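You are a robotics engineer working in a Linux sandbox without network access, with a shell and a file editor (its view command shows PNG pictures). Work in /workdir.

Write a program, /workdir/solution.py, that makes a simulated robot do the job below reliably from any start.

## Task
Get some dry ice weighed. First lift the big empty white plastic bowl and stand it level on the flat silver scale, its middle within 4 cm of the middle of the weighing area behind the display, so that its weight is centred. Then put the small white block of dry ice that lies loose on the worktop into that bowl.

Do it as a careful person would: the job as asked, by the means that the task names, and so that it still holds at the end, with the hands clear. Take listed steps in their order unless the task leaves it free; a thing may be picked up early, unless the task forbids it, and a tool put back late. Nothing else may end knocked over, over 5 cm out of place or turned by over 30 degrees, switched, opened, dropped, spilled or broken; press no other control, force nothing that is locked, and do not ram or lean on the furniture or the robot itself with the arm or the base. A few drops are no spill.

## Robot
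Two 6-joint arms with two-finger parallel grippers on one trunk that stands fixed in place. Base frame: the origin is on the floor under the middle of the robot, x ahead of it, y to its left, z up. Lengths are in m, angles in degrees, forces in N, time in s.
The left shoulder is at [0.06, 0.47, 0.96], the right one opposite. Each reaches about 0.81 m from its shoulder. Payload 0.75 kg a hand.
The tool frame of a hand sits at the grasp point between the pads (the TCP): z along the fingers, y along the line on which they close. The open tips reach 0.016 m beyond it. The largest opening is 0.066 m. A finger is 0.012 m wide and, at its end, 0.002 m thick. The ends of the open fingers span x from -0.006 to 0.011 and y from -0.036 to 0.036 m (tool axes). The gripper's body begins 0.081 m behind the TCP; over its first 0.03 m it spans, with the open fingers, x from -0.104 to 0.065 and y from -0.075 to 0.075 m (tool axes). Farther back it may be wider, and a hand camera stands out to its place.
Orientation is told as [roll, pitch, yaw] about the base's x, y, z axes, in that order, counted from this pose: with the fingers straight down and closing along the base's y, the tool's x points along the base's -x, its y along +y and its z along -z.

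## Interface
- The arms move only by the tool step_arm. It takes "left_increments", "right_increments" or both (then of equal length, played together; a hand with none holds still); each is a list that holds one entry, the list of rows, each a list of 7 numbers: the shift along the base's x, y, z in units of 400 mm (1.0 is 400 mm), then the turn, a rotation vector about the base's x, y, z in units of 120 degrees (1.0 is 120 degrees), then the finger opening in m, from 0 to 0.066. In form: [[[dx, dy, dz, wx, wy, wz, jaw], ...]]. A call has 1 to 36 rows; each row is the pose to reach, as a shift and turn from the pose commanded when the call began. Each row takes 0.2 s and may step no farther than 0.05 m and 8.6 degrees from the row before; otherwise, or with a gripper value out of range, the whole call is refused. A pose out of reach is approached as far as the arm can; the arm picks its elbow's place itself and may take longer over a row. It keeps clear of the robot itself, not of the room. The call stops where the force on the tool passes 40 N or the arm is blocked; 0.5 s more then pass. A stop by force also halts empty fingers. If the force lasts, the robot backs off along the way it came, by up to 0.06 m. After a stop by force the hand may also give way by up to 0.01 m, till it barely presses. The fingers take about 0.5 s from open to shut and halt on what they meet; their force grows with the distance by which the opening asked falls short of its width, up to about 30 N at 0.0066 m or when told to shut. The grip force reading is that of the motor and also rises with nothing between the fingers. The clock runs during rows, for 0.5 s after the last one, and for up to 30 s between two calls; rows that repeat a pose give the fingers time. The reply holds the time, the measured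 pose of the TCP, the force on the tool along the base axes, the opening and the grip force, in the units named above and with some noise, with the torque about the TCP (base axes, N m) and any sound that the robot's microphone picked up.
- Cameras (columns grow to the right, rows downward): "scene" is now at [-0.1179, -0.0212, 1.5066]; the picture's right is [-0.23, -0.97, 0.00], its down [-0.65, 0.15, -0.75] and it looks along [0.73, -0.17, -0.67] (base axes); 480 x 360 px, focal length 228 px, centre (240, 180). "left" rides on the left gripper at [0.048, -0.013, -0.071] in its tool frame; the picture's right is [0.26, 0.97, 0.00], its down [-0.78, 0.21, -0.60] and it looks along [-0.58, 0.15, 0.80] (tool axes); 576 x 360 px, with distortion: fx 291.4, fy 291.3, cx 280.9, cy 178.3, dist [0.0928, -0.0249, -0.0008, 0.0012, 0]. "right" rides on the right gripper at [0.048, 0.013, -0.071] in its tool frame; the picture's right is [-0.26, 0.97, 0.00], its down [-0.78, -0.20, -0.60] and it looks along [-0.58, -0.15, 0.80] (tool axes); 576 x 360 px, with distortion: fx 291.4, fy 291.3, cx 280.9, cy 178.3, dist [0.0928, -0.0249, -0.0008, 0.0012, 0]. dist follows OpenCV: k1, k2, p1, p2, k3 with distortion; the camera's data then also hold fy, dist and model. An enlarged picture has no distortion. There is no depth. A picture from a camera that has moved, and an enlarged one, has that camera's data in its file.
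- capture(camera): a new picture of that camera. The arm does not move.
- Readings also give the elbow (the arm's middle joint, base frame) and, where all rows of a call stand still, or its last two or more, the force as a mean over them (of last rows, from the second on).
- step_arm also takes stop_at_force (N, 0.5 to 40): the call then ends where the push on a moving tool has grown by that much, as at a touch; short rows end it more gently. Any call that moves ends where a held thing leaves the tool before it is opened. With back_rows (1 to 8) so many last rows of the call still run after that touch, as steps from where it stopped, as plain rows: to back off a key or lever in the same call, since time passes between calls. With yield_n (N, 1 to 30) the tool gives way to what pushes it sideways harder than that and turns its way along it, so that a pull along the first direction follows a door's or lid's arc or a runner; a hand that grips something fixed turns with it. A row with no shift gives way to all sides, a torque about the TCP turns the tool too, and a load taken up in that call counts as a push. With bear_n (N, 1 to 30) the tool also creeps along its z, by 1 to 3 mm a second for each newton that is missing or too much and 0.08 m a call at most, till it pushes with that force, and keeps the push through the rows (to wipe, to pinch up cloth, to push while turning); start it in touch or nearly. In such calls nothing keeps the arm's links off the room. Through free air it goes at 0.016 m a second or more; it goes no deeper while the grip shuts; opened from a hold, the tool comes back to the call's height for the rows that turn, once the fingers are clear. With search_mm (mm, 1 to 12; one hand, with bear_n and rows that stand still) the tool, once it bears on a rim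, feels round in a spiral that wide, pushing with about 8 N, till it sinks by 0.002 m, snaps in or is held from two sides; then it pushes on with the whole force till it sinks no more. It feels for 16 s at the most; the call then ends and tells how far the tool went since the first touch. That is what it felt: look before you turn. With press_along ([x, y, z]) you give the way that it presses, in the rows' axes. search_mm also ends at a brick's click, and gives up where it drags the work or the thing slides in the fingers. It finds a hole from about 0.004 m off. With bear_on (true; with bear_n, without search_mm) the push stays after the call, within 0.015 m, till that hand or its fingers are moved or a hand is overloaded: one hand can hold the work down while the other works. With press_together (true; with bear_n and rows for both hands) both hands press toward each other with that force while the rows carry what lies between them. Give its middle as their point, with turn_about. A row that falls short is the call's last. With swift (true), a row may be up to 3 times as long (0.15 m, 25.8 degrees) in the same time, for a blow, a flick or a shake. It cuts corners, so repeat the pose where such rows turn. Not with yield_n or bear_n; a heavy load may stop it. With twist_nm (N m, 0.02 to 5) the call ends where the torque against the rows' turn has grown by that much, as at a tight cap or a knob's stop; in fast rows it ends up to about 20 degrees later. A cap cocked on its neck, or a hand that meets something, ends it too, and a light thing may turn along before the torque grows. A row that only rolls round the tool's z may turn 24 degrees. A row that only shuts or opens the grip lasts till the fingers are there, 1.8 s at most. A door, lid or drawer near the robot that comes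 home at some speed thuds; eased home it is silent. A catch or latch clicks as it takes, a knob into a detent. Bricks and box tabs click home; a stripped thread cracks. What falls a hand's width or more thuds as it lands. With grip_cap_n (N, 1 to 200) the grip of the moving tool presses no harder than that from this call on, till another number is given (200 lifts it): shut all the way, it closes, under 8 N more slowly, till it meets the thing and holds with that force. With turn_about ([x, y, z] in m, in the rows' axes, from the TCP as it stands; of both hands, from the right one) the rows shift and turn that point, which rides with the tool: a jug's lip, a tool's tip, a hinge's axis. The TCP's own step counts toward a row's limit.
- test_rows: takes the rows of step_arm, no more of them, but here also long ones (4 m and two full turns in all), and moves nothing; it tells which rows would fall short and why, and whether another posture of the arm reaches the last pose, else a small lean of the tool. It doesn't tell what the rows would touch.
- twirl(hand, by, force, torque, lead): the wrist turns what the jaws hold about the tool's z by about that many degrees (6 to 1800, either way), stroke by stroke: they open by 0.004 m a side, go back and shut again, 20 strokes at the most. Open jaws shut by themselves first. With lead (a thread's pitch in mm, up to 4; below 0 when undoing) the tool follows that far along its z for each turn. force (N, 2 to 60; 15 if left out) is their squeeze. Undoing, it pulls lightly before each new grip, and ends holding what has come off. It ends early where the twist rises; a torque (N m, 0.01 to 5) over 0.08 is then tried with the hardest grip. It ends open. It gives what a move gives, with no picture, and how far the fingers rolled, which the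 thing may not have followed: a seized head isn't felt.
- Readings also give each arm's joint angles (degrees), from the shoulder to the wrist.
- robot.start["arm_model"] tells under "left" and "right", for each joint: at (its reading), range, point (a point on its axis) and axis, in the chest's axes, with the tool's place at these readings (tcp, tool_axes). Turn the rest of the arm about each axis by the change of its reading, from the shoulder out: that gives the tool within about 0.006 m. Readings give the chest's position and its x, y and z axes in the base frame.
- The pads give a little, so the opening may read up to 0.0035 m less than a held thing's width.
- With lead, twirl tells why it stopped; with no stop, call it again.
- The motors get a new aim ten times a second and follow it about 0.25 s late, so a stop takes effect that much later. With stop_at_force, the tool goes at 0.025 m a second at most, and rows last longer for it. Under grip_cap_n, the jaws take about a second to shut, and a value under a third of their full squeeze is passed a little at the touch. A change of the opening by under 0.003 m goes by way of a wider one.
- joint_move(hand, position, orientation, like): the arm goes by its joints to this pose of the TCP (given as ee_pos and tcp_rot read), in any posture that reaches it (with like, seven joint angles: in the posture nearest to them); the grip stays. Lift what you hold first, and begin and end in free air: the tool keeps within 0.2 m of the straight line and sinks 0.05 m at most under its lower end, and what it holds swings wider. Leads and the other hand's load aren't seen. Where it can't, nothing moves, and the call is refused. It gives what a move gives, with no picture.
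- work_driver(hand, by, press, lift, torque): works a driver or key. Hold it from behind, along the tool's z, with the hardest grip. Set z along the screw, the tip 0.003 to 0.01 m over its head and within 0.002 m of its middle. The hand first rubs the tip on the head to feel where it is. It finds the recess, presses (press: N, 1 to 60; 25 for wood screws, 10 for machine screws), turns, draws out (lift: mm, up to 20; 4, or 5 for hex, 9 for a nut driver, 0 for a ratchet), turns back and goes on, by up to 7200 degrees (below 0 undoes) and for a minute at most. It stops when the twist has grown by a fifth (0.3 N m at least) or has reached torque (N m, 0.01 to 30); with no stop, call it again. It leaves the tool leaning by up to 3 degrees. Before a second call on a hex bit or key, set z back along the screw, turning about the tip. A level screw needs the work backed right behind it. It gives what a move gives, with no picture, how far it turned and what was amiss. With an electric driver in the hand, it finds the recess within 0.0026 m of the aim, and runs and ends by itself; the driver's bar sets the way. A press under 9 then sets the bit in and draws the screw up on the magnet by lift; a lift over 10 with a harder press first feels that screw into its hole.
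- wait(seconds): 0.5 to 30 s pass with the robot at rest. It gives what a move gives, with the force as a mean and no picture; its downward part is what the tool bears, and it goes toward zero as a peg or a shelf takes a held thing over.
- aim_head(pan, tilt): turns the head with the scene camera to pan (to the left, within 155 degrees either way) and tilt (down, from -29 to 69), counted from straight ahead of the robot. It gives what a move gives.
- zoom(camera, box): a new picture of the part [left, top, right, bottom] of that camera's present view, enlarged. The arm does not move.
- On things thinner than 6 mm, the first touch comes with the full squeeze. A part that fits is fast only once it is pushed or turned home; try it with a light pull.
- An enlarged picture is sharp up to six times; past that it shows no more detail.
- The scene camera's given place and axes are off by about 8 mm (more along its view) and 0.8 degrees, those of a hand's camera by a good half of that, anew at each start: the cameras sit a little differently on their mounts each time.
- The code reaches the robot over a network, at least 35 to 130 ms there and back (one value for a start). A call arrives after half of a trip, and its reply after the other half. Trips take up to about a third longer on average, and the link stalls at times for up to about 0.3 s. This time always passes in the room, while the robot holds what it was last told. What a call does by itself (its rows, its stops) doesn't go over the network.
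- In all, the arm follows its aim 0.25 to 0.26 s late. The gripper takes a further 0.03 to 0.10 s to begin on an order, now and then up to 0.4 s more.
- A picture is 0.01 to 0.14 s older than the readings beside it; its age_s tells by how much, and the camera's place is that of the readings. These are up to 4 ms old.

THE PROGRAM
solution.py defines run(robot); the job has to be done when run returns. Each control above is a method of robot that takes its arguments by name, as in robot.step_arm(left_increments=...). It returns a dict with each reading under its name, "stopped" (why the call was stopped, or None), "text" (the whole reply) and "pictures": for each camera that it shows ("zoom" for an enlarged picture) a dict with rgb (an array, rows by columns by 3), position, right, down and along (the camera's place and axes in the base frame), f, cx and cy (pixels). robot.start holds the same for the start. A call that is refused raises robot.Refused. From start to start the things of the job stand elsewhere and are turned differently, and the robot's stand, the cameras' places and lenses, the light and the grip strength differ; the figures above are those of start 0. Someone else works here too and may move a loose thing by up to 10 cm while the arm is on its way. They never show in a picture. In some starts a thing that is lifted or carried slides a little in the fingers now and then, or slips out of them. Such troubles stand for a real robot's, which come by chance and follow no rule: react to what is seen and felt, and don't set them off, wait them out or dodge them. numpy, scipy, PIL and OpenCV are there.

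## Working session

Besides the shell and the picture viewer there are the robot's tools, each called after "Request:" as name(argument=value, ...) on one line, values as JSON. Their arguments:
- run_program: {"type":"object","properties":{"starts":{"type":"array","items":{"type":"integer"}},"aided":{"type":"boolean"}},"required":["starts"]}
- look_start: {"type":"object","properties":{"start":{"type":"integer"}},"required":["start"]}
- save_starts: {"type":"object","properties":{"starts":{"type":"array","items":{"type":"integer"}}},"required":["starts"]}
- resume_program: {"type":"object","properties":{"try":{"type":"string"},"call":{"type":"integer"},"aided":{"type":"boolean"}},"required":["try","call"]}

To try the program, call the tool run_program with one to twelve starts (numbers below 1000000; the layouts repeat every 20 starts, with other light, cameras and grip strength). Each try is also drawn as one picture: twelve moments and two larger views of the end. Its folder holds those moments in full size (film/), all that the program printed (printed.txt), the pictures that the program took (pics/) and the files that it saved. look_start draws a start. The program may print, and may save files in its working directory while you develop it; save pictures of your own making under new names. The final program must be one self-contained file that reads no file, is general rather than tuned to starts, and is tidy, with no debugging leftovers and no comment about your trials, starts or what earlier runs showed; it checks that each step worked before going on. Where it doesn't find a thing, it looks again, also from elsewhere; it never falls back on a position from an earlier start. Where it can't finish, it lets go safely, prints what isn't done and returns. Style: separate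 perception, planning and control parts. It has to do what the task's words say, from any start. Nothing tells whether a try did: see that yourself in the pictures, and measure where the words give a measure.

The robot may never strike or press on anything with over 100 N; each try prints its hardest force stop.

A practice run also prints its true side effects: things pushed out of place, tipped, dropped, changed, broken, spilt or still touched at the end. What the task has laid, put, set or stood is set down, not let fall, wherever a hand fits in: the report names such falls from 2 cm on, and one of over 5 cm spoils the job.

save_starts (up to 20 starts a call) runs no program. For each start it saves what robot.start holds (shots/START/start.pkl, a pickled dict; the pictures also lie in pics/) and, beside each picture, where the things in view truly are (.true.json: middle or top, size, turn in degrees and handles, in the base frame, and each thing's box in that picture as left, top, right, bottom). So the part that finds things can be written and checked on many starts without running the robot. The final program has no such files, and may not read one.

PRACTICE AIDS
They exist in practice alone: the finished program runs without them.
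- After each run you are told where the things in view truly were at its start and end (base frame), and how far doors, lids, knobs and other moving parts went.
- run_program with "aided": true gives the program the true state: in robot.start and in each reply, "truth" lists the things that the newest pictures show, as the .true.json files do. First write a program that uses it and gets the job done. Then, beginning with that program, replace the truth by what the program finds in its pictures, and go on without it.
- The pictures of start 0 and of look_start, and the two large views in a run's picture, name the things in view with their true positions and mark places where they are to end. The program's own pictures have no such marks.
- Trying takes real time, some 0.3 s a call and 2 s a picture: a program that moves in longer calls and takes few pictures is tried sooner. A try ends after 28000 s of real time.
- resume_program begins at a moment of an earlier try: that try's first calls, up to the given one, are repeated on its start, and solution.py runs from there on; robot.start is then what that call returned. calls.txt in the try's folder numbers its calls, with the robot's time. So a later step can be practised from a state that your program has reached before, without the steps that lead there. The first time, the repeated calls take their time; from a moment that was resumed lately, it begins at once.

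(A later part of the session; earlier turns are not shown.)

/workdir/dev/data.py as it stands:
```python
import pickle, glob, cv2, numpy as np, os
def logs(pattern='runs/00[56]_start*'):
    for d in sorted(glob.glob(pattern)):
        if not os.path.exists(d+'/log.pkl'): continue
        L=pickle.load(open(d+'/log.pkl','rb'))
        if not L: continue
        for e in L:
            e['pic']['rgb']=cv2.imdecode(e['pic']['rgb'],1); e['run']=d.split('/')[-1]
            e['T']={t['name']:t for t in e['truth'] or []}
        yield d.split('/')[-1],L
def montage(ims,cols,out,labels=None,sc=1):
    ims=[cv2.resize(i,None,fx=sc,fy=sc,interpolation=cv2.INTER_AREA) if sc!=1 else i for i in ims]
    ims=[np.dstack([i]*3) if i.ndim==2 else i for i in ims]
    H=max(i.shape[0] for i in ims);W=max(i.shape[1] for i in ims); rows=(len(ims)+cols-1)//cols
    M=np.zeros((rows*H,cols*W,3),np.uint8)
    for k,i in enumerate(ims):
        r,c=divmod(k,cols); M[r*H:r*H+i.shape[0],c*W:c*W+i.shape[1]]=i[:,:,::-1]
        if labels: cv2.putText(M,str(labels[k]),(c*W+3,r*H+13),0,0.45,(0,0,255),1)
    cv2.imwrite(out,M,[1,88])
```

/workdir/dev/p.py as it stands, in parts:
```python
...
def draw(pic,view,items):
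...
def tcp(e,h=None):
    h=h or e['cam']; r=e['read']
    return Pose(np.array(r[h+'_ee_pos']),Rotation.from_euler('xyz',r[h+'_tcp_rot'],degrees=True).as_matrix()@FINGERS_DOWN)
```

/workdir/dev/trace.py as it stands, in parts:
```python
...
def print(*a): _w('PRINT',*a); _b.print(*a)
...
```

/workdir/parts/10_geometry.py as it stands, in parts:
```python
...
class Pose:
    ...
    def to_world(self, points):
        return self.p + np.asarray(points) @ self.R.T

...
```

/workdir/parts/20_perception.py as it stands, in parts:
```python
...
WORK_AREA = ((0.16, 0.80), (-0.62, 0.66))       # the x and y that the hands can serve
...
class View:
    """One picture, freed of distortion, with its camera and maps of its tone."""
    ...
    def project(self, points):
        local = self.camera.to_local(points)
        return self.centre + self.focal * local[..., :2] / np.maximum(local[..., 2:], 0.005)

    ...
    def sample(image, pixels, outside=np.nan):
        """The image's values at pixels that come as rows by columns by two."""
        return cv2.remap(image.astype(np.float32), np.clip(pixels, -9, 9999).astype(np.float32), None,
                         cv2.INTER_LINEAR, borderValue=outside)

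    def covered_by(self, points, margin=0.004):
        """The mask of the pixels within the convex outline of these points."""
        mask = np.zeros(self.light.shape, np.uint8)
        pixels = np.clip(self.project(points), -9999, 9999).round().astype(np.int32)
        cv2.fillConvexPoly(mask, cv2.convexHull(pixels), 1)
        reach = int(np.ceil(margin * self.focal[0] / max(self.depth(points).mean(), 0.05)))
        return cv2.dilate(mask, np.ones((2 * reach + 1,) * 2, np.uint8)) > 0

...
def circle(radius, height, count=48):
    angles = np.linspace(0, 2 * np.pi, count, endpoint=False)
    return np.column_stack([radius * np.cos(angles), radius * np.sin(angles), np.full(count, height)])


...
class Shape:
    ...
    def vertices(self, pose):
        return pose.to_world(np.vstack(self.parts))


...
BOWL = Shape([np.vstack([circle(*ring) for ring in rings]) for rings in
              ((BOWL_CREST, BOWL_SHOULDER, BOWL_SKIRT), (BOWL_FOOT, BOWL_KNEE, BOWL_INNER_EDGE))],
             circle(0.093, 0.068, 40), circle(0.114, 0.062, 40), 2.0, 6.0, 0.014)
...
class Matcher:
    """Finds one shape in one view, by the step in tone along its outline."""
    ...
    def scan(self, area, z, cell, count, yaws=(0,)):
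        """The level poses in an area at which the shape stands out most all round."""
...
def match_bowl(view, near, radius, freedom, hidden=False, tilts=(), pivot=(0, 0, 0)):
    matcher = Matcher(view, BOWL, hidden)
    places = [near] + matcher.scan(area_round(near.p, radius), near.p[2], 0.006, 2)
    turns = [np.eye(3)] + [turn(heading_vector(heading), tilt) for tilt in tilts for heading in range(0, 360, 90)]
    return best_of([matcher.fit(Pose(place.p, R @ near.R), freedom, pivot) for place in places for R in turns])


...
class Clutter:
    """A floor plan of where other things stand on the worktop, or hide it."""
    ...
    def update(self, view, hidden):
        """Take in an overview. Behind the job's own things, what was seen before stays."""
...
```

View /workdir/runs/010_start34/film.png

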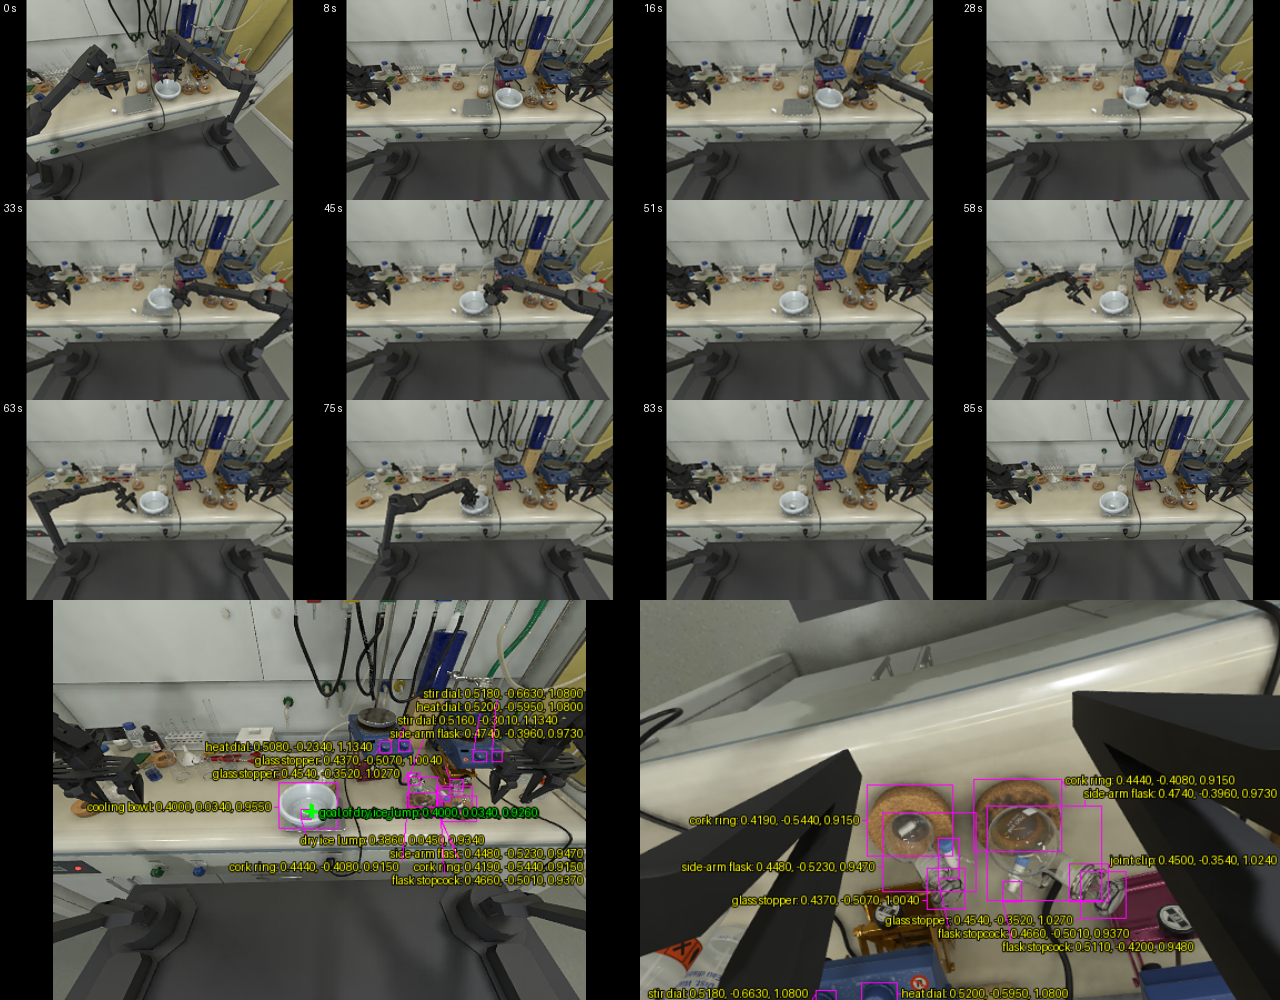

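```bash
cd /workdir; cat > dev/t19.py <<'E'
import sys; sys.path.insert(0,'dev')
from p import *
ims=[];lab=[]
for r,L in list(logs('runs/010_start3[3478]')):
    ov=View(L[0]['pic']); g=Matcher(ov,BOWL).scan(WORK_AREA,.91,.008,1)[0]; v=View(L[1]['pic']); bowl=match_bowl(v,g,.03,(.03,.03,.03,10,10,0)).pose
    C=Clutter(ov); C.update(ov,ov.covered_by(BOWL.vertices(bowl),.005))
    im=cv2.remap(L[0]['pic']['rgb'],cv2.resize(ov.project(C.places).astype(np.float32),None,fx=3,fy=3),None,1)
    t=cv2.resize(C.taken.astype(np.uint8),None,fx=3,fy=3,interpolation=0); cv2.drawContours(im,cv2.findContours(t,1,1)[0],-1,(255,0,0),1)
    ims.append(np.ascontiguousarray(im[::-1,::-1][:340,200:])); lab.append(r)
for r,L in list(logs('runs/010_start3[347]')):
  for tag in('bowl_from_hand','ice_from_hand'):
    e=[e for e in L if e['tag']==tag][0]; v=View(e['pic']); im=draw(e['pic'],v,[]); T=tcp(e); w=e['read'][e['cam']+'_width']
    for x in(-.006,.011):
        for s in(-1,1):
            for y in (w/2,w/2+.002): cv2.circle(im,tuple(v.project(T.to_world([x,s*y,.016])).round().astype(int)),2,(255,0,0),-1)
    ims.append(im[:200,60:500]); lab.append(r+e['cam'])
montage(ims[:4],2,'/tmp/a.jpg',lab[:4],1); montage(ims[4:],2,'/tmp/b.jpg',lab[4:],1.5)
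E
python dev/t19.py
```

```text
(no output)
```

View /tmp/a.jpg

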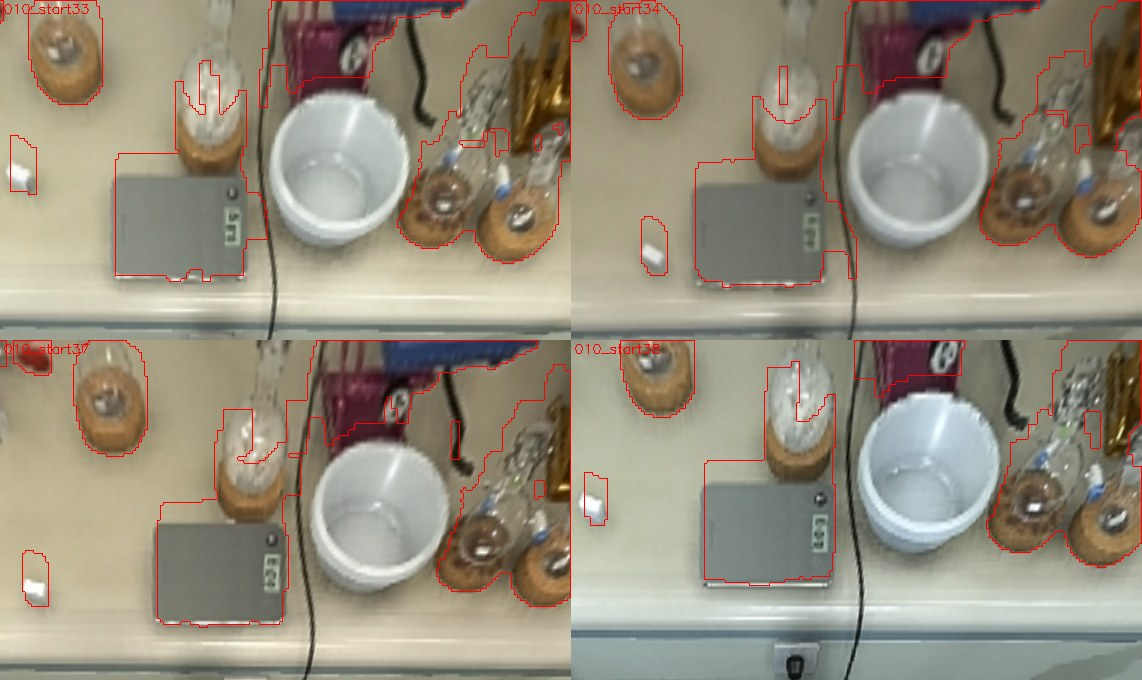

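View /tmp/b.jpg

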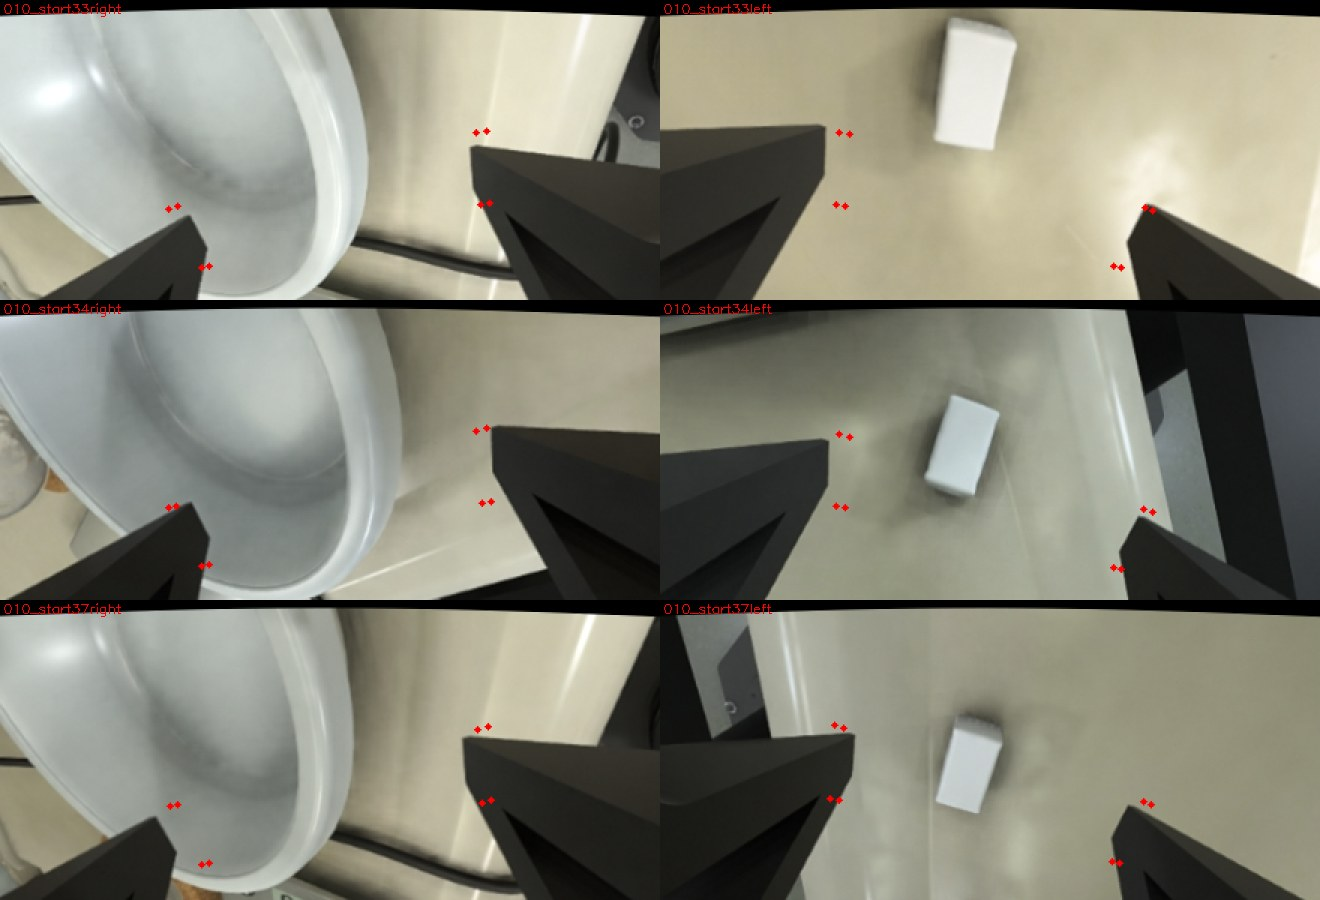

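```bash
cd /workdir; cat > dev/t20.py <<'E'
import sys; sys.path.insert(0,'dev')
from p import *
from scipy.optimize import least_squares
from scipy.sparse import lil_matrix
D=[]
def wedge(th,w,s):
    a0,a1,t,b0,b1,T,i0=th
    return np.array([[x,s*(w/2+y),z] for xs,ys,z in(((a0,a1),(i0,t),.016),((b0,b1),(i0,T),-.014)) for x in xs for y in ys])
th0=np.array([-.004,.007,.002,-.01,.013,.012,0])
seen=set()
for r,L in logs('runs/0[01][890]_*'):
  for tag in('bowl_from_hand','ice_from_hand'):
    e=[e for e in L if e['tag']==tag][0]
    if (r[4:],e['cam']) in seen: continue
    seen.add((r[4:],e['cam']))
    v=View(e['pic']); T=tcp(e); w=e['read'][e['cam']+'_width']; pts=[]
    for s in(-1,1):
        c=v.project(T.to_world([.002,s*w/2,.016])); x0,y0=(c-55).astype(int)
        win=np.exp(v.light[y0:y0+110,x0:x0+110]); win=cv2.resize(win,None,fx=4,fy=4,interpolation=cv2.INTER_CUBIC)
        lo,hi=np.percentile(win,[12,65]); m=(win<np.sqrt(lo*hi)*1.05).astype(np.uint8)
        C=max(cv2.findContours(m,0,1)[0],key=len)[:,0]; C=(C+.5)/4-.5+[x0,y0]
        C=C[np.linalg.norm(C-c,axis=1)<45][::8]; pts.append(C)
    D.append((r,e['cam'],v,T,w,pts))
def res1(th,d,k):
    r,cam,v,T,w,pts=D[k]; o=[]
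    for s,C in zip((-1,1),pts):
        H=cv2.convexHull(v.project(T.to_world(wedge(th,w,s)+d)).astype(np.float32))
        o+=[cv2.pointPolygonTest(H,tuple(map(float,c)),True) for c in C]
    return np.array(o)
n=len(D)
def res(x):
    th=x[:7]/1000; return np.concatenate([np.append(res1(th,x[7+3*k:10+3*k]/1000,k)*.3,x[7+3*k:10+3*k]/5) for k in range(n)]+[[x[6]*3]])
x=np.append(th0*1000,np.zeros(3*n)); S=lil_matrix((len(res(x)),len(x))); i=0
for k in range(n):
    m=len(res1(th0,np.zeros(3),k))+3; S[i:i+m,:7]=1; S[i:i+m,7+3*k:10+3*k]=1; i+=m
S[i,6]=1
x=x+100
o=least_squares(lambda y:res(y-100),x,jac_sparsity=S,loss='soft_l1',f_scale=1.0,diff_step=5e-4,max_nfev=60); x=o.x-100
print('theta',x[:7]); d=x[7:].reshape(-1,3); print('mean',d.mean(0),'sd',d.std(0))
for k in range(n): print(D[k][0][-2:],D[k][1][0],d[k],'%.1f'%np.median(abs(res1(x[:7]/1000,d[k]/1000,k))),end=' | ')
pickle.dump({(D[k][0][4:],D[k][1]):d[k] for k in range(n)},open('/tmp/tips.pkl','wb'))
E
time python dev/t20.py
cat > dev/t21.py <<'E'
import sys; sys.path.insert(0,'dev')
from p import *
for r,L in list(logs('runs/0[01][890]_*')):
    ov=View(L[0]['pic']); C=Clutter(ov); light=ov.sample(ov.light,ov.project(C.places),0.)
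    g=Matcher(ov,BOWL).scan(WORK_AREA,.91,.008,1)[0].p
    def box(dx,dy): i,j=[slice(*[int((g[k]+a-C.places[0,0,k])/.005) for a in d]) for k,d in enumerate((dx,dy))]; return i,j
    l5,l7=ndimage.black_tophat(light,5),ndimage.black_tophat(light,9)
    print(r[-2:],'cord %.2f %.2f'%tuple(np.percentile(l[box((-.12,.0),(.08,.15))].max(1),20) for l in(l5,l7)),'glass %.2f %.2f'%tuple(np.percentile(l[box((.2,.33),(.55,.8))],99) for l in(l5,l7)),end=' | ')
E
echo; python dev/t21.py
```

```text
theta [-1.4  8.2  1.4 -7.3 14.1 15.4 -0. ]
mean [ 0.1 -0.2 -0.2] sd [3.7 2.5 4.8]
20 r [ 5.3 -0.3 -7.3] 0.7 | 20 l [-4.8 -0.6  1.4] 0.5 | 28 r [-5.3 -3.3 12.1] 1.8 | 28 l [ 2.8 -2.7 -2.1] 0.9 | 21 r [ 0.3  2.4 -4.7] 0.8 | 21 l [-2.5  0.9  7.8] 0.6 | 22 r [-7.4 -2.1  5.1] 0.3 | 22 l [-5.1 -2.   1.6] 0.2 | 23 r [ 1.8  0.2 -2.3] 0.3 | 23 l [-0.4  0.4  0.8] 0.2 | 24 r [-2.2 -2.  -0.2] 0.2 | 24 l [-1.1  6.6  2. ] 0.2 | 25 r [3.3 2.9 3. ] 0.3 | 25 l [  8.2  -3.3 -13.8] 0.4 | 26 r [-3.  -2.3  6.3] 0.3 | 26 l [-0.6  1.2 -3.7] 0.3 | 27 r [-2.7 -1.8 -0.1] 0.6 | 27 l [-0.7 -1.5 -1.4] 0.4 | 29 r [ 0.4 -1.7 -1.7] 0.4 | 29 l [-0.1 -4.5  0.4] 0.8 | 30 r [-4.3  2.6 -0.6] 0.5 | 30 l [ 4.1  4.5 -4.1] 1.2 | 31 l [-1.   3.5 -2.3] 0.4 | 32 r [-2.1 -1.8 -3.2] 0.3 | 32 l [1.  1.5 3.4] 5.3 | 33 r [-2.  -0.3  3.7] 0.2 | 33 l [ 6.1 -3.  -6.5] 0.3 | 34 r [2.2 3.1 0.5] 0.2 | 34 l [ 2.9 -2.9 -4.7] 0.2 | 35 r [-6.4  3.   3.4] 0.3 | 35 l [ 2.8  3.3 -1.8] 0.8 | 36 r [-2.3 -0.8  1.3] 0.6 | 36 l [-0.2 -1.9  7. ] 6.2 | 37 r [ 3.3 -3.6 -4.5] 0.8 | 37 l [-1.6  0.2  6.8] 0.7 | 38 r [ 2.   0.1 -4.6] 0.5 | 38 l [ 6.8 -1.9 -2.4] 0.2 | 39 r [ 6.  0. -4.] 0.4 | 39 l [0.8 0.1 2.9] 0.5 | 
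20 cord 0.73 0.77 glass 0.15 0.19 | 28 cord 0.49 0.59 glass 0.13 0.17 | 21 cord 0.57 0.63 glass 0.31 0.69 | 22 cord 0.26 0.28 glass 0.27 0.42 | 23 cord 0.64 0.73 glass 0.18 0.37 | 24 cord 0.38 0.40 glass 0.19 0.30 | 25 cord 0.45 0.54 glass 0.10 0.13 | 26 cord 0.43 0.52 glass 0.09 0.13 | 27 cord 0.42 0.47 glass 0.12 0.14 | 29 cord 0.65 0.68 glass 0.14 0.18 | 30 cord 0.44 0.48 glass 0.10 0.12 | 31 cord 0.45 0.54 glass 0.31 0.56 | 21 cord 0.60 0.65 glass 0.34 0.77 | 26 cord 0.43 0.53 glass 0.11 0.14 | 30 cord 0.41 0.49 glass 0.11 0.14 | 32 cord 0.10 0.14 glass 0.13 0.25 | 33 cord 0.38 0.44 glass 0.12 0.14 | 34 cord 0.31 0.38 glass 0.26 0.56 | 35 cord 0.53 0.61 glass 0.20 0.38 | 36 cord 0.54 0.63 glass 0.13 0.17 | 37 cord 0.48 0.54 glass 0.10 0.12 | 38 cord 0.58 0.66 glass 0.11 0.15 | 39 cord 0.62 0.79 glass 0.18 0.34 | 
real	0m5.818s
user	0m5.763s
sys	0m0.328s
```

```bash
cd /workdir && ls && wc -l parts/* && cat dev/build.sh && cat parts/10_geometry.py
```

```text
dev
parts
parts_v1
pics
runs
shots
solution.py
start0
view
  132 parts/10_geometry.py
  453 parts/20_perception.py
  374 parts/30_planning.py
  132 parts/40_control.py
  205 parts/50_job.py
 1296 total
#!/bin/sh
cd /workdir
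if [ "$1" = final ]; then cat parts/[1-5]0_* > solution.py; else cat parts/[1-5]0_* dev/trace.py > solution.py; fi
python -c "import solution"
"""Stand the white bowl on the scale, then put the block of dry ice into it.

The program looks, decides what is still to do, does that one step and looks
again. The head camera finds the things; the hand cameras guide the last
centimetres, since the arms' readings are some degrees off.

Parts: shapes and geometry, perception, planning, control, the job.
"""
import contextlib
import itertools
from dataclasses import dataclass, replace

import cv2
import numpy as np
from scipy import ndimage
from scipy.spatial.transform import Rotation

# =============================================================================
# Shapes and geometry (m, degrees)
# =============================================================================

UP = np.array([0.0, 0.0, 1.0])
WORKTOP_Z = 0.90

# The bowl's circles as (radius, height over its foot).
BOWL_FOOT = (0.062, 0.0)
BOWL_KNEE = (0.0825, 0.016)
BOWL_INNER_EDGE = (0.0885, 0.067)
BOWL_CREST = (0.097, 0.070)
BOWL_SHOULDER = (0.1025, 0.067)
BOWL_SKIRT = (0.104, 0.0555)
BOWL_RADIUS = BOWL_SKIRT[0]
BOWL_HEIGHT = BOWL_CREST[1]
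BOWL_FLOOR = 0.003
RIM_PINCH = np.array([-0.095, 0.0, 0.062])  # where the fingers' middle line crosses the rim
LEVEL = 4.0                 # a bowl that seems tilted by less stands flat

SCALE_SIZE = np.array([0.219, 0.163, 0.019])
PAN_OFFSET = 0.018          # from the scale's middle, away from the display
ICE_SIZE = np.array([0.035, 0.020, 0.021])

TIP_REACH = 0.016           # of the fingers beyond the TCP
WRIST_TO_TCP = 0.20
FULL_OPENING = 0.066
FINGERS_DOWN = np.diag([-1.0, 1.0, -1.0])


def unit(v):
    return v / max(np.linalg.norm(v), 1e-12)


def heading_vector(heading):
    return np.array([np.cos(np.radians(heading)), np.sin(np.radians(heading)), 0.0])


def heading_of(v):
    return float(np.degrees(np.arctan2(v[1], v[0])))


def turn(axis, angle):
    return Rotation.from_rotvec(unit(np.asarray(axis, float)) * angle, degrees=True).as_matrix()


def turn_between(a, b):
    """The smallest rotation that takes direction a to direction b."""
    axis = np.cross(a, b)
    return turn(axis, np.degrees(np.arctan2(np.linalg.norm(axis), a @ b)))


def angle_between(a, b):
    return float(np.degrees(np.arccos(np.clip(unit(a) @ unit(b), -1, 1))))


def flat_distance(a, b):
    return float(np.linalg.norm((a - b)[:2]))


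@dataclass(frozen=True)
class Pose:
    """A place and its axes (the columns of R)."""
    p: np.ndarray
    R: np.ndarray

    @property
    def z(self):
        return self.R[:, 2]

    def __matmul__(self, other):
        return Pose(self.p + self.R @ other.p, self.R @ other.R)

    def inverse(self):
        return Pose(-self.R.T @ self.p, self.R.T)

    def to_world(self, points):
        return self.p + np.asarray(points) @ self.R.T

    def to_local(self, points):
        return (np.asarray(points) - self.p) @ self.R

    def shifted(self, shift):
        return Pose(self.p + shift, self.R)

    def backed(self, distance):
        return self.shifted(-distance * self.z)

    def turn_to(self, other):
        return Rotation.from_matrix(other.R @ self.R.T).as_rotvec(degrees=True)

    def toward(self, other, share):
        part = Rotation.from_rotvec(share * self.turn_to(other), degrees=True).as_matrix()
        return Pose(self.p + share * (other.p - self.p), part @ self.R)


def standing(x, y, z=WORKTOP_Z, yaw=0.0):
    """The pose of a level thing; a thing's origin is the middle of its foot."""
    return Pose(np.array([x, y, z], float), turn(UP, yaw))


def pan_middle(scale):
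    """The scale's x axis points from the display to the weighing area."""
    return scale.to_world([PAN_OFFSET, 0.0, SCALE_SIZE[2]])


def poses_along(waypoints, step, angle_step):
    """Evenly spaced poses after the first waypoint, through all the others."""
    poses = []
    for a, b in zip(waypoints, waypoints[1:]):
        count = int(np.ceil(max(np.linalg.norm(b.p - a.p) / step,
                                np.linalg.norm(a.turn_to(b)) / angle_step, 1)))
        poses += [a.toward(b, k / count) for k in range(1, count + 1)]
    return poses
```

```bash
cd /workdir && cat parts/20_perception.py | head -420
```

```text
# =============================================================================
# Perception
# =============================================================================

WORK_AREA = ((0.16, 0.80), (-0.62, 0.66))       # the x and y that the hands can serve
HEAD_TILT = 45
HEAD_PANS = (0, -25, 25)


class View:
    """One picture, freed of distortion, with its camera and maps of its tone."""

    def __init__(self, picture, correction=0.0):
        self.camera = Pose(np.array(picture["position"], float) + correction,
                           np.column_stack([picture["right"], picture["down"], picture["along"]]))
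        self.focal = np.array([picture["f"], picture.get("fy", picture["f"])])
        self.centre = np.array([picture["cx"], picture["cy"]]) - 0.5
        rgb = cv2.GaussianBlur(picture["rgb"].astype(np.float32), (0, 0), 0.7)
        filled = np.ones(rgb.shape[:2], np.float32)
        if picture.get("dist") is not None:
            lens = np.array([[self.focal[0], 0, self.centre[0]], [0, self.focal[1], self.centre[1]], [0, 0, 1]])
            rgb, filled = (cv2.undistort(image, lens, np.array(picture["dist"])) for image in (rgb, filled))
        logs = np.log(rgb + 8)
        self.light = logs @ np.float32([0.3, 0.5, 0.2])
        self.warmth = logs @ np.float32([0.6, 0.4, -1.0])
        self.green = logs @ np.float32([-0.6, 1.0, -0.4])
        self.void = filled < 0.99
        self.shade = np.percentile(self.light, 85) - self.light
        self.dark = self.shade > 1.0    # the robot is nearly black

    def robot_mask(self):
        """All that may be the robot, even where the light falls on it."""
        return ndimage.binary_dilation(self.shade > 0.55, iterations=2)

    def depth(self, points):
        return (np.asarray(points) - self.camera.p) @ self.camera.z

    def project(self, points):
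        local = self.camera.to_local(points)
        return self.centre + self.focal * local[..., :2] / np.maximum(local[..., 2:], 0.005)

    @staticmethod
    def sample(image, pixels, outside=np.nan):
        """The image's values at pixels that come as rows by columns by two."""
        return cv2.remap(image.astype(np.float32), np.clip(pixels, -9, 9999).astype(np.float32), None,
                         cv2.INTER_LINEAR, borderValue=outside)

    def covered_by(self, points, margin=0.004):
        """The mask of the pixels within the convex outline of these points."""
        mask = np.zeros(self.light.shape, np.uint8)
        pixels = np.clip(self.project(points), -9999, 9999).round().astype(np.int32)
        cv2.fillConvexPoly(mask, cv2.convexHull(pixels), 1)
        reach = int(np.ceil(margin * self.focal[0] / max(self.depth(points).mean(), 0.05)))
        return cv2.dilate(mask, np.ones((2 * reach + 1,) * 2, np.uint8)) > 0

    def slid_to(self, pose, point, z):
        """The pose, slid along the line of sight until this point of it is at height z."""
        ray = point - self.camera.p
        return pose.shifted(ray * (z - point[2]) / ray[2])


def grid(area, cell):
    """Points of the floor plan over an area, as rows by columns by three."""
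    x, y = np.meshgrid(*(np.arange(low, high + cell / 2, cell) for low, high in area), indexing="ij")
    return np.stack([x, y, np.zeros_like(x)], axis=-1)


def area_round(point, radius):
    return [(c - radius, c + radius) for c in point[:2]]


def circle(radius, height, count=48):
    angles = np.linspace(0, 2 * np.pi, count, endpoint=False)
    return np.column_stack([radius * np.cos(angles), radius * np.sin(angles), np.full(count, height)])


def rounded_rectangle(size, radius, height, count=48):
    ring = circle(radius, height, count) @ turn(UP, 180 / count).T
    return ring + np.sign(ring) * [size[0] / 2 - radius, size[1] / 2 - radius, 0]


def evenly_spaced(ring, count):
    """Points along a closed line, and the piece of it on which each one lies."""
    closed = np.vstack([ring, ring[:1]])
    lengths = np.append(0, np.cumsum(np.linalg.norm(np.diff(closed, axis=0), axis=1)))
    at = (np.arange(count) + 0.5) / count * lengths[-1]
    return np.column_stack([np.interp(at, lengths, column) for column in closed.T]), np.searchsorted(lengths, at) - 1


@dataclass(frozen=True)
class Shape:
    """What a thing looks like, in its own frame."""
    parts: list             # the vertices of each of its convex parts
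    inner: np.ndarray       # pairs of points, just inside and just outside of it
    outer: np.ndarray
    lightness: float        # how far it stands out by being lighter, and by being less yellow
    coolness: float
    reach: float            # how far off a first guess may be

    def vertices(self, pose):
        return pose.to_world(np.vstack(self.parts))


def block_shape(size):
    levels = ((0.0005, 0.001), (0.0005, size[2] - 0.002), (0.0035, size[2]))
    return Shape([np.vstack([rounded_rectangle(size - inset, 0.002, height, 8) for inset, height in levels])],
                 circle(0.005, 0.017, 16), circle(0.032, 0.010, 16), 2.0, 6.0, 0.008)


BOWL = Shape([np.vstack([circle(*ring) for ring in rings]) for rings in
              ((BOWL_CREST, BOWL_SHOULDER, BOWL_SKIRT), (BOWL_FOOT, BOWL_KNEE, BOWL_INNER_EDGE))],
             circle(0.093, 0.068, 40), circle(0.114, 0.062, 40), 2.0, 6.0, 0.014)
SCALE = Shape([np.vstack([rounded_rectangle(SCALE_SIZE, 0.021, height) for height in (0.0035, SCALE_SIZE[2])])],
              evenly_spaced(rounded_rectangle(SCALE_SIZE - 0.026, 0.010, SCALE_SIZE[2]), 40)[0],
              evenly_spaced(rounded_rectangle(SCALE_SIZE + 0.030, 0.030, 0.010), 40)[0], -1.5, 8.0, 0.014)
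ICE = block_shape(ICE_SIZE)
ICE_ON_END = block_shape(ICE_SIZE[::-1])
ICE_IN_BOWL = replace(ICE, lightness=4.0, coolness=0.0)


@dataclass
class Sighting:
    pose: Pose
    seen: float = 0.0       # the share of the outline that is in view
    support: float = 0.0    # the share of that along which the picture has an edge

    def holds(self, seen, support):
        return self.seen >= seen and self.support >= support


class Matcher:
    """Finds one shape in one view, by the step in tone along its outline."""

    def __init__(self, view, shape, hidden=False):
        self.view, self.shape = view, shape
        light, dark, white = view.light, view.dark, shape.lightness > 0
        if not white:   # Metal glints and has thin black lines, neither of which is its outline.
            glint, line = (int(view.focal[0] / share) | 1 for share in (180, 70))
            light, dark = ndimage.grey_opening(light, glint), ndimage.binary_opening(dark, np.ones((line, line)))
        tone = np.where(view.void | hidden, np.nan, shape.lightness * light - shape.coolness * view.warmth)
        self.inside = np.where(dark, np.nan, tone)
        self.outside = tone if white else self.inside

    def _steps(self, inner, outer):
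        return self.view.sample(self.inside, inner) - self.view.sample(self.outside, outer)

    def scan(self, area, z, cell, count, yaws=(0,)):
        """The level poses in an area at which the shape stands out most all round."""
        places = grid(area, cell) + z * UP
        scores = []
        for yaw in yaws:
            steps = np.tanh(self._steps(*(self.view.project(places.reshape(-1, 1, 3) + probes @ turn(UP, yaw).T)
                                          for probes in (self.shape.inner, self.shape.outer))))
            score = np.nan_to_num(steps).mean(axis=1) / np.sqrt(np.isfinite(steps).mean(axis=1) + 0.1)
            scores.append(score.reshape(places.shape[:2]))
        score, which = np.max(scores, axis=0), np.argmax(scores, axis=0)
        peaks = np.argwhere((score == ndimage.maximum_filter(score, int(0.04 / cell) | 1)) & (score > 0.1))
        peaks = sorted(map(tuple, peaks), key=lambda peak: -score[peak])[:count]
        return [standing(*places[peak], yaws[which[peak]]) for peak in peaks]

    def outline(self, pose):
        """Points of the thing on its outline, with the outward directions in the picture."""
        project = self.view.project
        parts = [pose.to_world(vertices) for vertices in self.shape.parts]
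        rings = [part[cv2.convexHull(project(part).astype(np.float32), returnPoints=False)[:, 0]] for part in parts]
        found = []
        for ring in rings:
            points, piece = evenly_spaced(ring, 100)
            tangents = (np.roll(project(ring), -1, axis=0) - project(ring))[piece]
            normals = tangents[:, ::-1] * [1, -1] / np.linalg.norm(tangents, axis=1, keepdims=True)
            others = [project(other).astype(np.float32) for other in rings if other is not ring]
            free = [all(cv2.pointPolygonTest(other, pixel, False) < 0 for other in others)
                    for pixel in project(points).tolist()]
            found.append((points[free], normals[free]))
        return tuple(map(np.vstack, zip(*found)))

    def _edges(self, points, normals, reach):
        """Along each normal, the offset and the height of the likeliest step; and a pixel's size there."""
        pixel = np.maximum(self.view.depth(points), 0.02)[:, None] / self.view.focal[0]
        offsets = np.linspace(-reach, reach, 25)
        half_width = np.maximum(max(reach / 5, 0.0008) / pixel, 1.3)
        steps = self._steps(*(self.view.project(points)[:, None] + (offsets / pixel + side * half_width)[..., None]
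                              * normals[:, None] for side in (-1, 1)))
        seen = np.isfinite(steps[:, offsets <= 0]).mean(axis=1) > 0.9
        steps = np.clip(np.nan_to_num(steps), 0, None)
        best = np.argmax(np.sqrt(steps) * (1 - 0.3 * (offsets / reach) ** 2), axis=1)
        return offsets[best], np.where(seen, steps[np.arange(len(best)), best], np.nan), pixel[:, 0]

    def fit(self, pose, freedom, pivot=(0, 0, 0)):
        """Move the shape from a first guess until its outline lies on the picture's edges.

        freedom tells how far it is likely to be off along, and turned about, x, y and z.
        """
        view, spread, moved = self.view, np.array(freedom) * np.repeat([1, np.pi / 180], 3), np.zeros(6)
        for reach in self.shape.reach * np.array([1, 1, 0.7, 0.5, 0.35, 0.3, 0.3]):
            centre = pose.to_world(pivot)
            points, normals = self.outline(pose)
            offsets, heights, _ = self._edges(points, normals, reach)
            aside = ((view.project(points) - view.centre) / view.focal * normals).sum(axis=1)
            outward = np.column_stack([normals, -aside]) @ view.camera.R.T
            slopes = np.hstack([outward, np.cross(points - centre, outward)]) * spread
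            trust, step = np.clip(np.nan_to_num(heights), 0, 1) / 0.003 ** 2, np.zeros(6)
            for softness in (1.0, 0.5, 0.3, 0.2):
                weighted = slopes.T * trust / (1 + ((offsets - slopes @ step) / (softness * reach)) ** 2)
                step = np.linalg.solve(weighted @ slopes + np.eye(6), weighted @ offsets - moved)
            moved += step
            shift, spin = np.split(step * spread, 2)
            R = Rotation.from_rotvec(spin).as_matrix()
            pose = Pose(centre + shift + R @ (pose.p - centre), R @ pose.R)
        offsets, heights, pixel = self._edges(*self.outline(pose), 0.5 * self.shape.reach)
        on_edge = np.abs(offsets) < np.maximum(0.2 * self.shape.reach, 1.2 * pixel)
        seen = np.isfinite(heights)
        support = (on_edge * np.clip(np.nan_to_num(heights) / 0.4, 0, 1)).sum() / max(seen.sum(), 1)
        return Sighting(pose, float(seen.mean()), float(support))


def best_of(sightings):
    return max(sightings, key=lambda s: s.support * np.sqrt(s.seen), default=Sighting(None))


def match_bowl(view, near, radius, freedom, hidden=False, tilts=(), pivot=(0, 0, 0)):
    matcher = Matcher(view, BOWL, hidden)
    places = [near] + matcher.scan(area_round(near.p, radius), near.p[2], 0.006, 2)
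    turns = [np.eye(3)] + [turn(heading_vector(heading), tilt) for tilt in tilts for heading in range(0, 360, 90)]
    return best_of([matcher.fit(Pose(place.p, R @ near.R), freedom, pivot) for place in places for R in turns])


def match_scale(view, guesses, hidden):
    matcher = Matcher(view, SCALE, hidden)
    found = best_of([matcher.fit(guess, (0.03, 0.03, 0.015, 0, 0, 20)) for guess in guesses])
    return view.slid_to(found.pose, found.pose.p + 0.015 * UP, WORKTOP_Z + 0.015) if found.holds(0.2, 0.7) else None


def match_ice(view, near, radius, height_freedom, hidden=False, shapes=(ICE, ICE_ON_END)):
    hidden = hidden | ndimage.binary_dilation(view.dark, iterations=2)
    matchers = [Matcher(view, shape, hidden) for shape in shapes]
    places = [near] + matchers[0].scan(area_round(near.p, radius), near.p[2], 0.004, 4)
    sightings = [(matcher.shape, matcher.fit(standing(*place.p, yaw), (0.03, 0.03, height_freedom, 0, 0, 40)))
                 for matcher in matchers for place in places for yaw in range(0, 180, 30)]
    return best_of([sighting for shape, sighting in sightings if has_plain_top(view, shape, sighting.pose)])


def has_plain_top(view, shape, pose):
    """Unlike glints in glass, the block's top is of one even tone."""
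    top = np.vstack([shape.parts[0][-8:] * [share, share, 1] for share in (0.2, 0.45, 0.7)])
    light = view.sample(view.light, view.project(pose.to_world(top))[None], 0.0)
    return np.subtract(*np.percentile(light, [85, 15])) < 0.2


def is_whiter_than_round_it(view, ice):
    """The block is less yellow than the worktop, or else much lighter than what it lies on."""
    inner, outer = (view.project(ice.to_world(probes))[None] for probes in (ICE.inner, ICE.outer))
    warmer, lighter = (view.sample(tone, inner) - view.sample(tone, outer) for tone in (view.warmth, view.light))
    return np.mean((warmer < -0.06) | (lighter > 0.35)) > 0.55


def with_display_behind(view, scale):
    """The scale's pose, turned so that its green display lies toward its -x."""
    display = grid(((-0.098, -0.068), (-0.04, 0.04)), 0.004) + SCALE_SIZE[2] * UP
    turned = Pose(scale.p, turn(UP, 180) @ scale.R)
    return max((scale, turned), key=lambda pose: np.percentile(
        view.sample(view.green, view.project(pose.to_world(display)), -1.0), 90))


def support_height(scale, point):
    on_scale = scale is not None and (np.abs(scale.to_local(point)[:2]) < SCALE_SIZE[:2] / 2).all()
    return WORKTOP_Z + on_scale * SCALE_SIZE[2]


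class Clutter:
    """A floor plan of where other things stand on the worktop, or hide it."""
    CELL = 0.005

    def __init__(self, view):
        self.places = grid(WORK_AREA, self.CELL) + WORKTOP_Z * UP
        self.taken = np.zeros(self.places.shape[:2], bool)
        self.room = np.ones(self.taken.shape)
        profile = np.nanmedian(view.sample(view.light + 2 * view.warmth, view.project(self.places[:50])), axis=1)
        self.front_edge = self.places[np.nanargmax(profile[3:] - profile[:-3]), 0, 0] + 0.03

    def update(self, view, hidden):
        """Take in an overview. Behind the job's own things, what was seen before stays."""
        pixels = view.project(self.places)
        warmth, green, light = (view.sample(tone, pixels, 0.0) for tone in (view.warmth, view.green, view.light))
        seen = (view.sample(hidden, pixels, 1.0) == 0) & (self.places[..., 0] > self.front_edge + 0.03)
        near = seen & (self.places[..., 0] < self.front_edge + 0.25)
        coloured = (np.abs(warmth - np.median(warmth[near])) > 0.10) | (np.abs(green - np.median(green[near])) > 0.06)
        # Clear glass shows only by its faint lines; a black line is a cord that lies flat.
        lines = ndimage.black_tophat(light, 5)
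        cord = ndimage.binary_dilation(lines > 0.5, iterations=5)
        glass = ndimage.binary_closing((lines > 0.07) & ~cord & ndimage.binary_erosion(seen, iterations=3),
                                       np.ones((7, 7)))
        solid = ndimage.binary_opening(seen & (coloured | glass), np.ones((3, 3)))
        # Only a thing's front is sure to show, so it is taken to reach 5 cm farther back.
        solid = ndimage.maximum_filter1d(solid, 11, axis=0, origin=5)
        self.taken = np.where(seen, solid, self.taken)
        self.room = ndimage.distance_transform_edt(~self.taken) * self.CELL

    def distance(self, points):
        cells = (np.asarray(points)[:, :2] - self.places[0, 0, :2]) / self.CELL
        return ndimage.map_coordinates(self.room, cells.T, order=1, mode="nearest") - self.CELL / 2


@dataclass
class Scene:
    """Where the things were last seen."""
    bowl: Pose = None
    scale: Pose = None
    ice: Pose = None
    ice_in_view: bool = False
    ice_in_bowl: bool = False
    clutter: Clutter = None

    def hidden_in(self, view, margin=0.004):
        return view.covered_by(BOWL.vertices(self.bowl), margin)


class Eyes:
    """Takes the pictures and finds the job's things in them."""

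    def __init__(self, robot):
        self.robot = robot
        self.overview = None

    def _capture(self, camera, correction=0.0):
        return View(self.robot.capture(camera=camera)["pictures"][camera], correction)

    def _close_up(self, point, half_width):
        view = self.overview
        half_size = np.array(view.light.shape[::-1]) / 2
        half = half_size * np.clip(half_width * view.focal[0] / view.depth(point) / half_size[0], 1 / 6, 1)
        middle = np.clip(view.project(point), half, 2 * half_size - half)
        box = [int(round(edge)) for edge in (*(middle - half), *(middle + half))]
        return View(self.robot.zoom(camera="scene", box=box)["pictures"]["zoom"])

    # ---- By the head camera, with the hands out of the way ----

    def survey(self, scene):
        """Bring the scene up to date. Tells whether bowl and scale were found."""
        for pan in HEAD_PANS:
            self.robot.aim_head(pan=pan, tilt=HEAD_TILT)
            self.overview = self._capture("scene")
            view, bowl = self._find_bowl()
            scale = bowl and self._find_scale(bowl, scene.scale)
            if scale:
                break
        else:
            return False
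        scene.scale, scene.bowl = scale, self._at_rest(view, bowl, scale)
        scene.clutter = scene.clutter or Clutter(self.overview)
        ice = self._ice_in_bowl(view, bowl)
        scene.ice_in_bowl = ice is not None
        ice = ice or self._find_loose_ice(scene)
        scene.ice, scene.ice_in_view = ice or scene.ice, ice is not None
        things = [(BOWL, scene.bowl), (SCALE, scale)] + [(ICE, ice)] * scene.ice_in_view
        scene.clutter.update(self.overview, np.any([self.overview.covered_by(shape.vertices(pose), 0.005)
                                                    for shape, pose in things], axis=0))
        return True

    def _find_bowl(self):
        for guess in Matcher(self.overview, BOWL).scan(WORK_AREA, WORKTOP_Z + 0.01, 0.008, 3):
            view = self._close_up(guess.p + 0.04 * UP, 0.19)
            found = match_bowl(view, guess, 0.03, (0.03, 0.03, 0.03, 10, 10, 0), tilts=(12,))
            if found.holds(0.5, 0.65):
                return view, found.pose
        return None, None

    @staticmethod
    def _at_rest(view, bowl, scale):
        """A picture tells direction better than distance, so the bowl is slid onto what bears it."""
        rise = BOWL_FOOT[0] * np.linalg.norm(bowl.z[:2]) if angle_between(bowl.z, UP) > LEVEL else 0.0
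        middle = bowl.to_world([0, 0, 0.05])
        high = view.slid_to(bowl, middle, WORKTOP_Z + SCALE_SIZE[2] + 0.05)
        rest = view.slid_to(bowl, middle, (WORKTOP_Z + rise if rise else support_height(scale, high.p)) + 0.05)
        return rest if rise else standing(*rest.p)

    def _find_scale(self, bowl, last):
        matcher = Matcher(self.overview, SCALE, self.overview.covered_by(BOWL.vertices(bowl)))
        guesses = matcher.scan(WORK_AREA, WORKTOP_Z, 0.01, 3, range(0, 180, 12))
        for guess in [last] * (last is not None) + guesses:
            view = self._close_up(guess.p, 0.19)
            scale = match_scale(view, [guess], view.covered_by(BOWL.vertices(bowl)))
            if scale is not None:
                return scale if guess is last else with_display_behind(view, scale)
        return None

    @staticmethod
    def _ice_in_bowl(view, bowl):
        outside = ~view.covered_by(bowl.to_world(circle(*BOWL_INNER_EDGE)), 0)
        found = match_ice(view, bowl.shifted(BOWL_FLOOR * UP), 0.07, 0.004, outside, [ICE_IN_BOWL])
        return found.pose if found.holds(0.4, 0.45) else None

    def _find_loose_ice(self, scene):
        area = ((scene.clutter.front_edge, WORK_AREA[0][1]), WORK_AREA[1])
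        matcher = Matcher(self.overview, ICE, scene.hidden_in(self.overview))
        guesses = matcher.scan(area, WORKTOP_Z, 0.005, 12)
        guesses.sort(key=lambda guess: -self._plainness(guess))
        return next(filter(None, (self.ice_near(scene, guess, 0.02) for guess in guesses[:4])), None)

    def _plainness(self, guess):
        """How well the overview shows a white spot here, on a plain ground."""
        view = self.overview
        inner, outer = (view.project(guess.to_world(probes))[None] for probes in (ICE.inner, ICE.outer))
        tone = ICE.lightness * view.light - ICE.coolness * view.warmth
        spot, ground = view.sample(tone, inner, 0.0).mean(), view.sample(tone, outer, 0.0)
        return min(spot - np.median(ground), 1.0) - np.mean(np.abs(ground - np.median(ground)))

    # ---- By the head camera, with a hand at work. None means not seen. ----

    def ice_near(self, scene, expected, radius):
        view = self._close_up(expected.p, radius + 0.03)
        found = match_ice(view, expected, radius, 0.015, scene.hidden_in(view))
        if not (found.holds(0.6, 0.88) and is_whiter_than_round_it(view, found.pose)):
            return None
        middle = found.pose.p + 0.01 * UP
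        high = view.slid_to(found.pose, middle, WORKTOP_Z + SCALE_SIZE[2] + 0.01)
        return view.slid_to(found.pose, middle, support_height(scene.scale, high.p) + 0.01)
```

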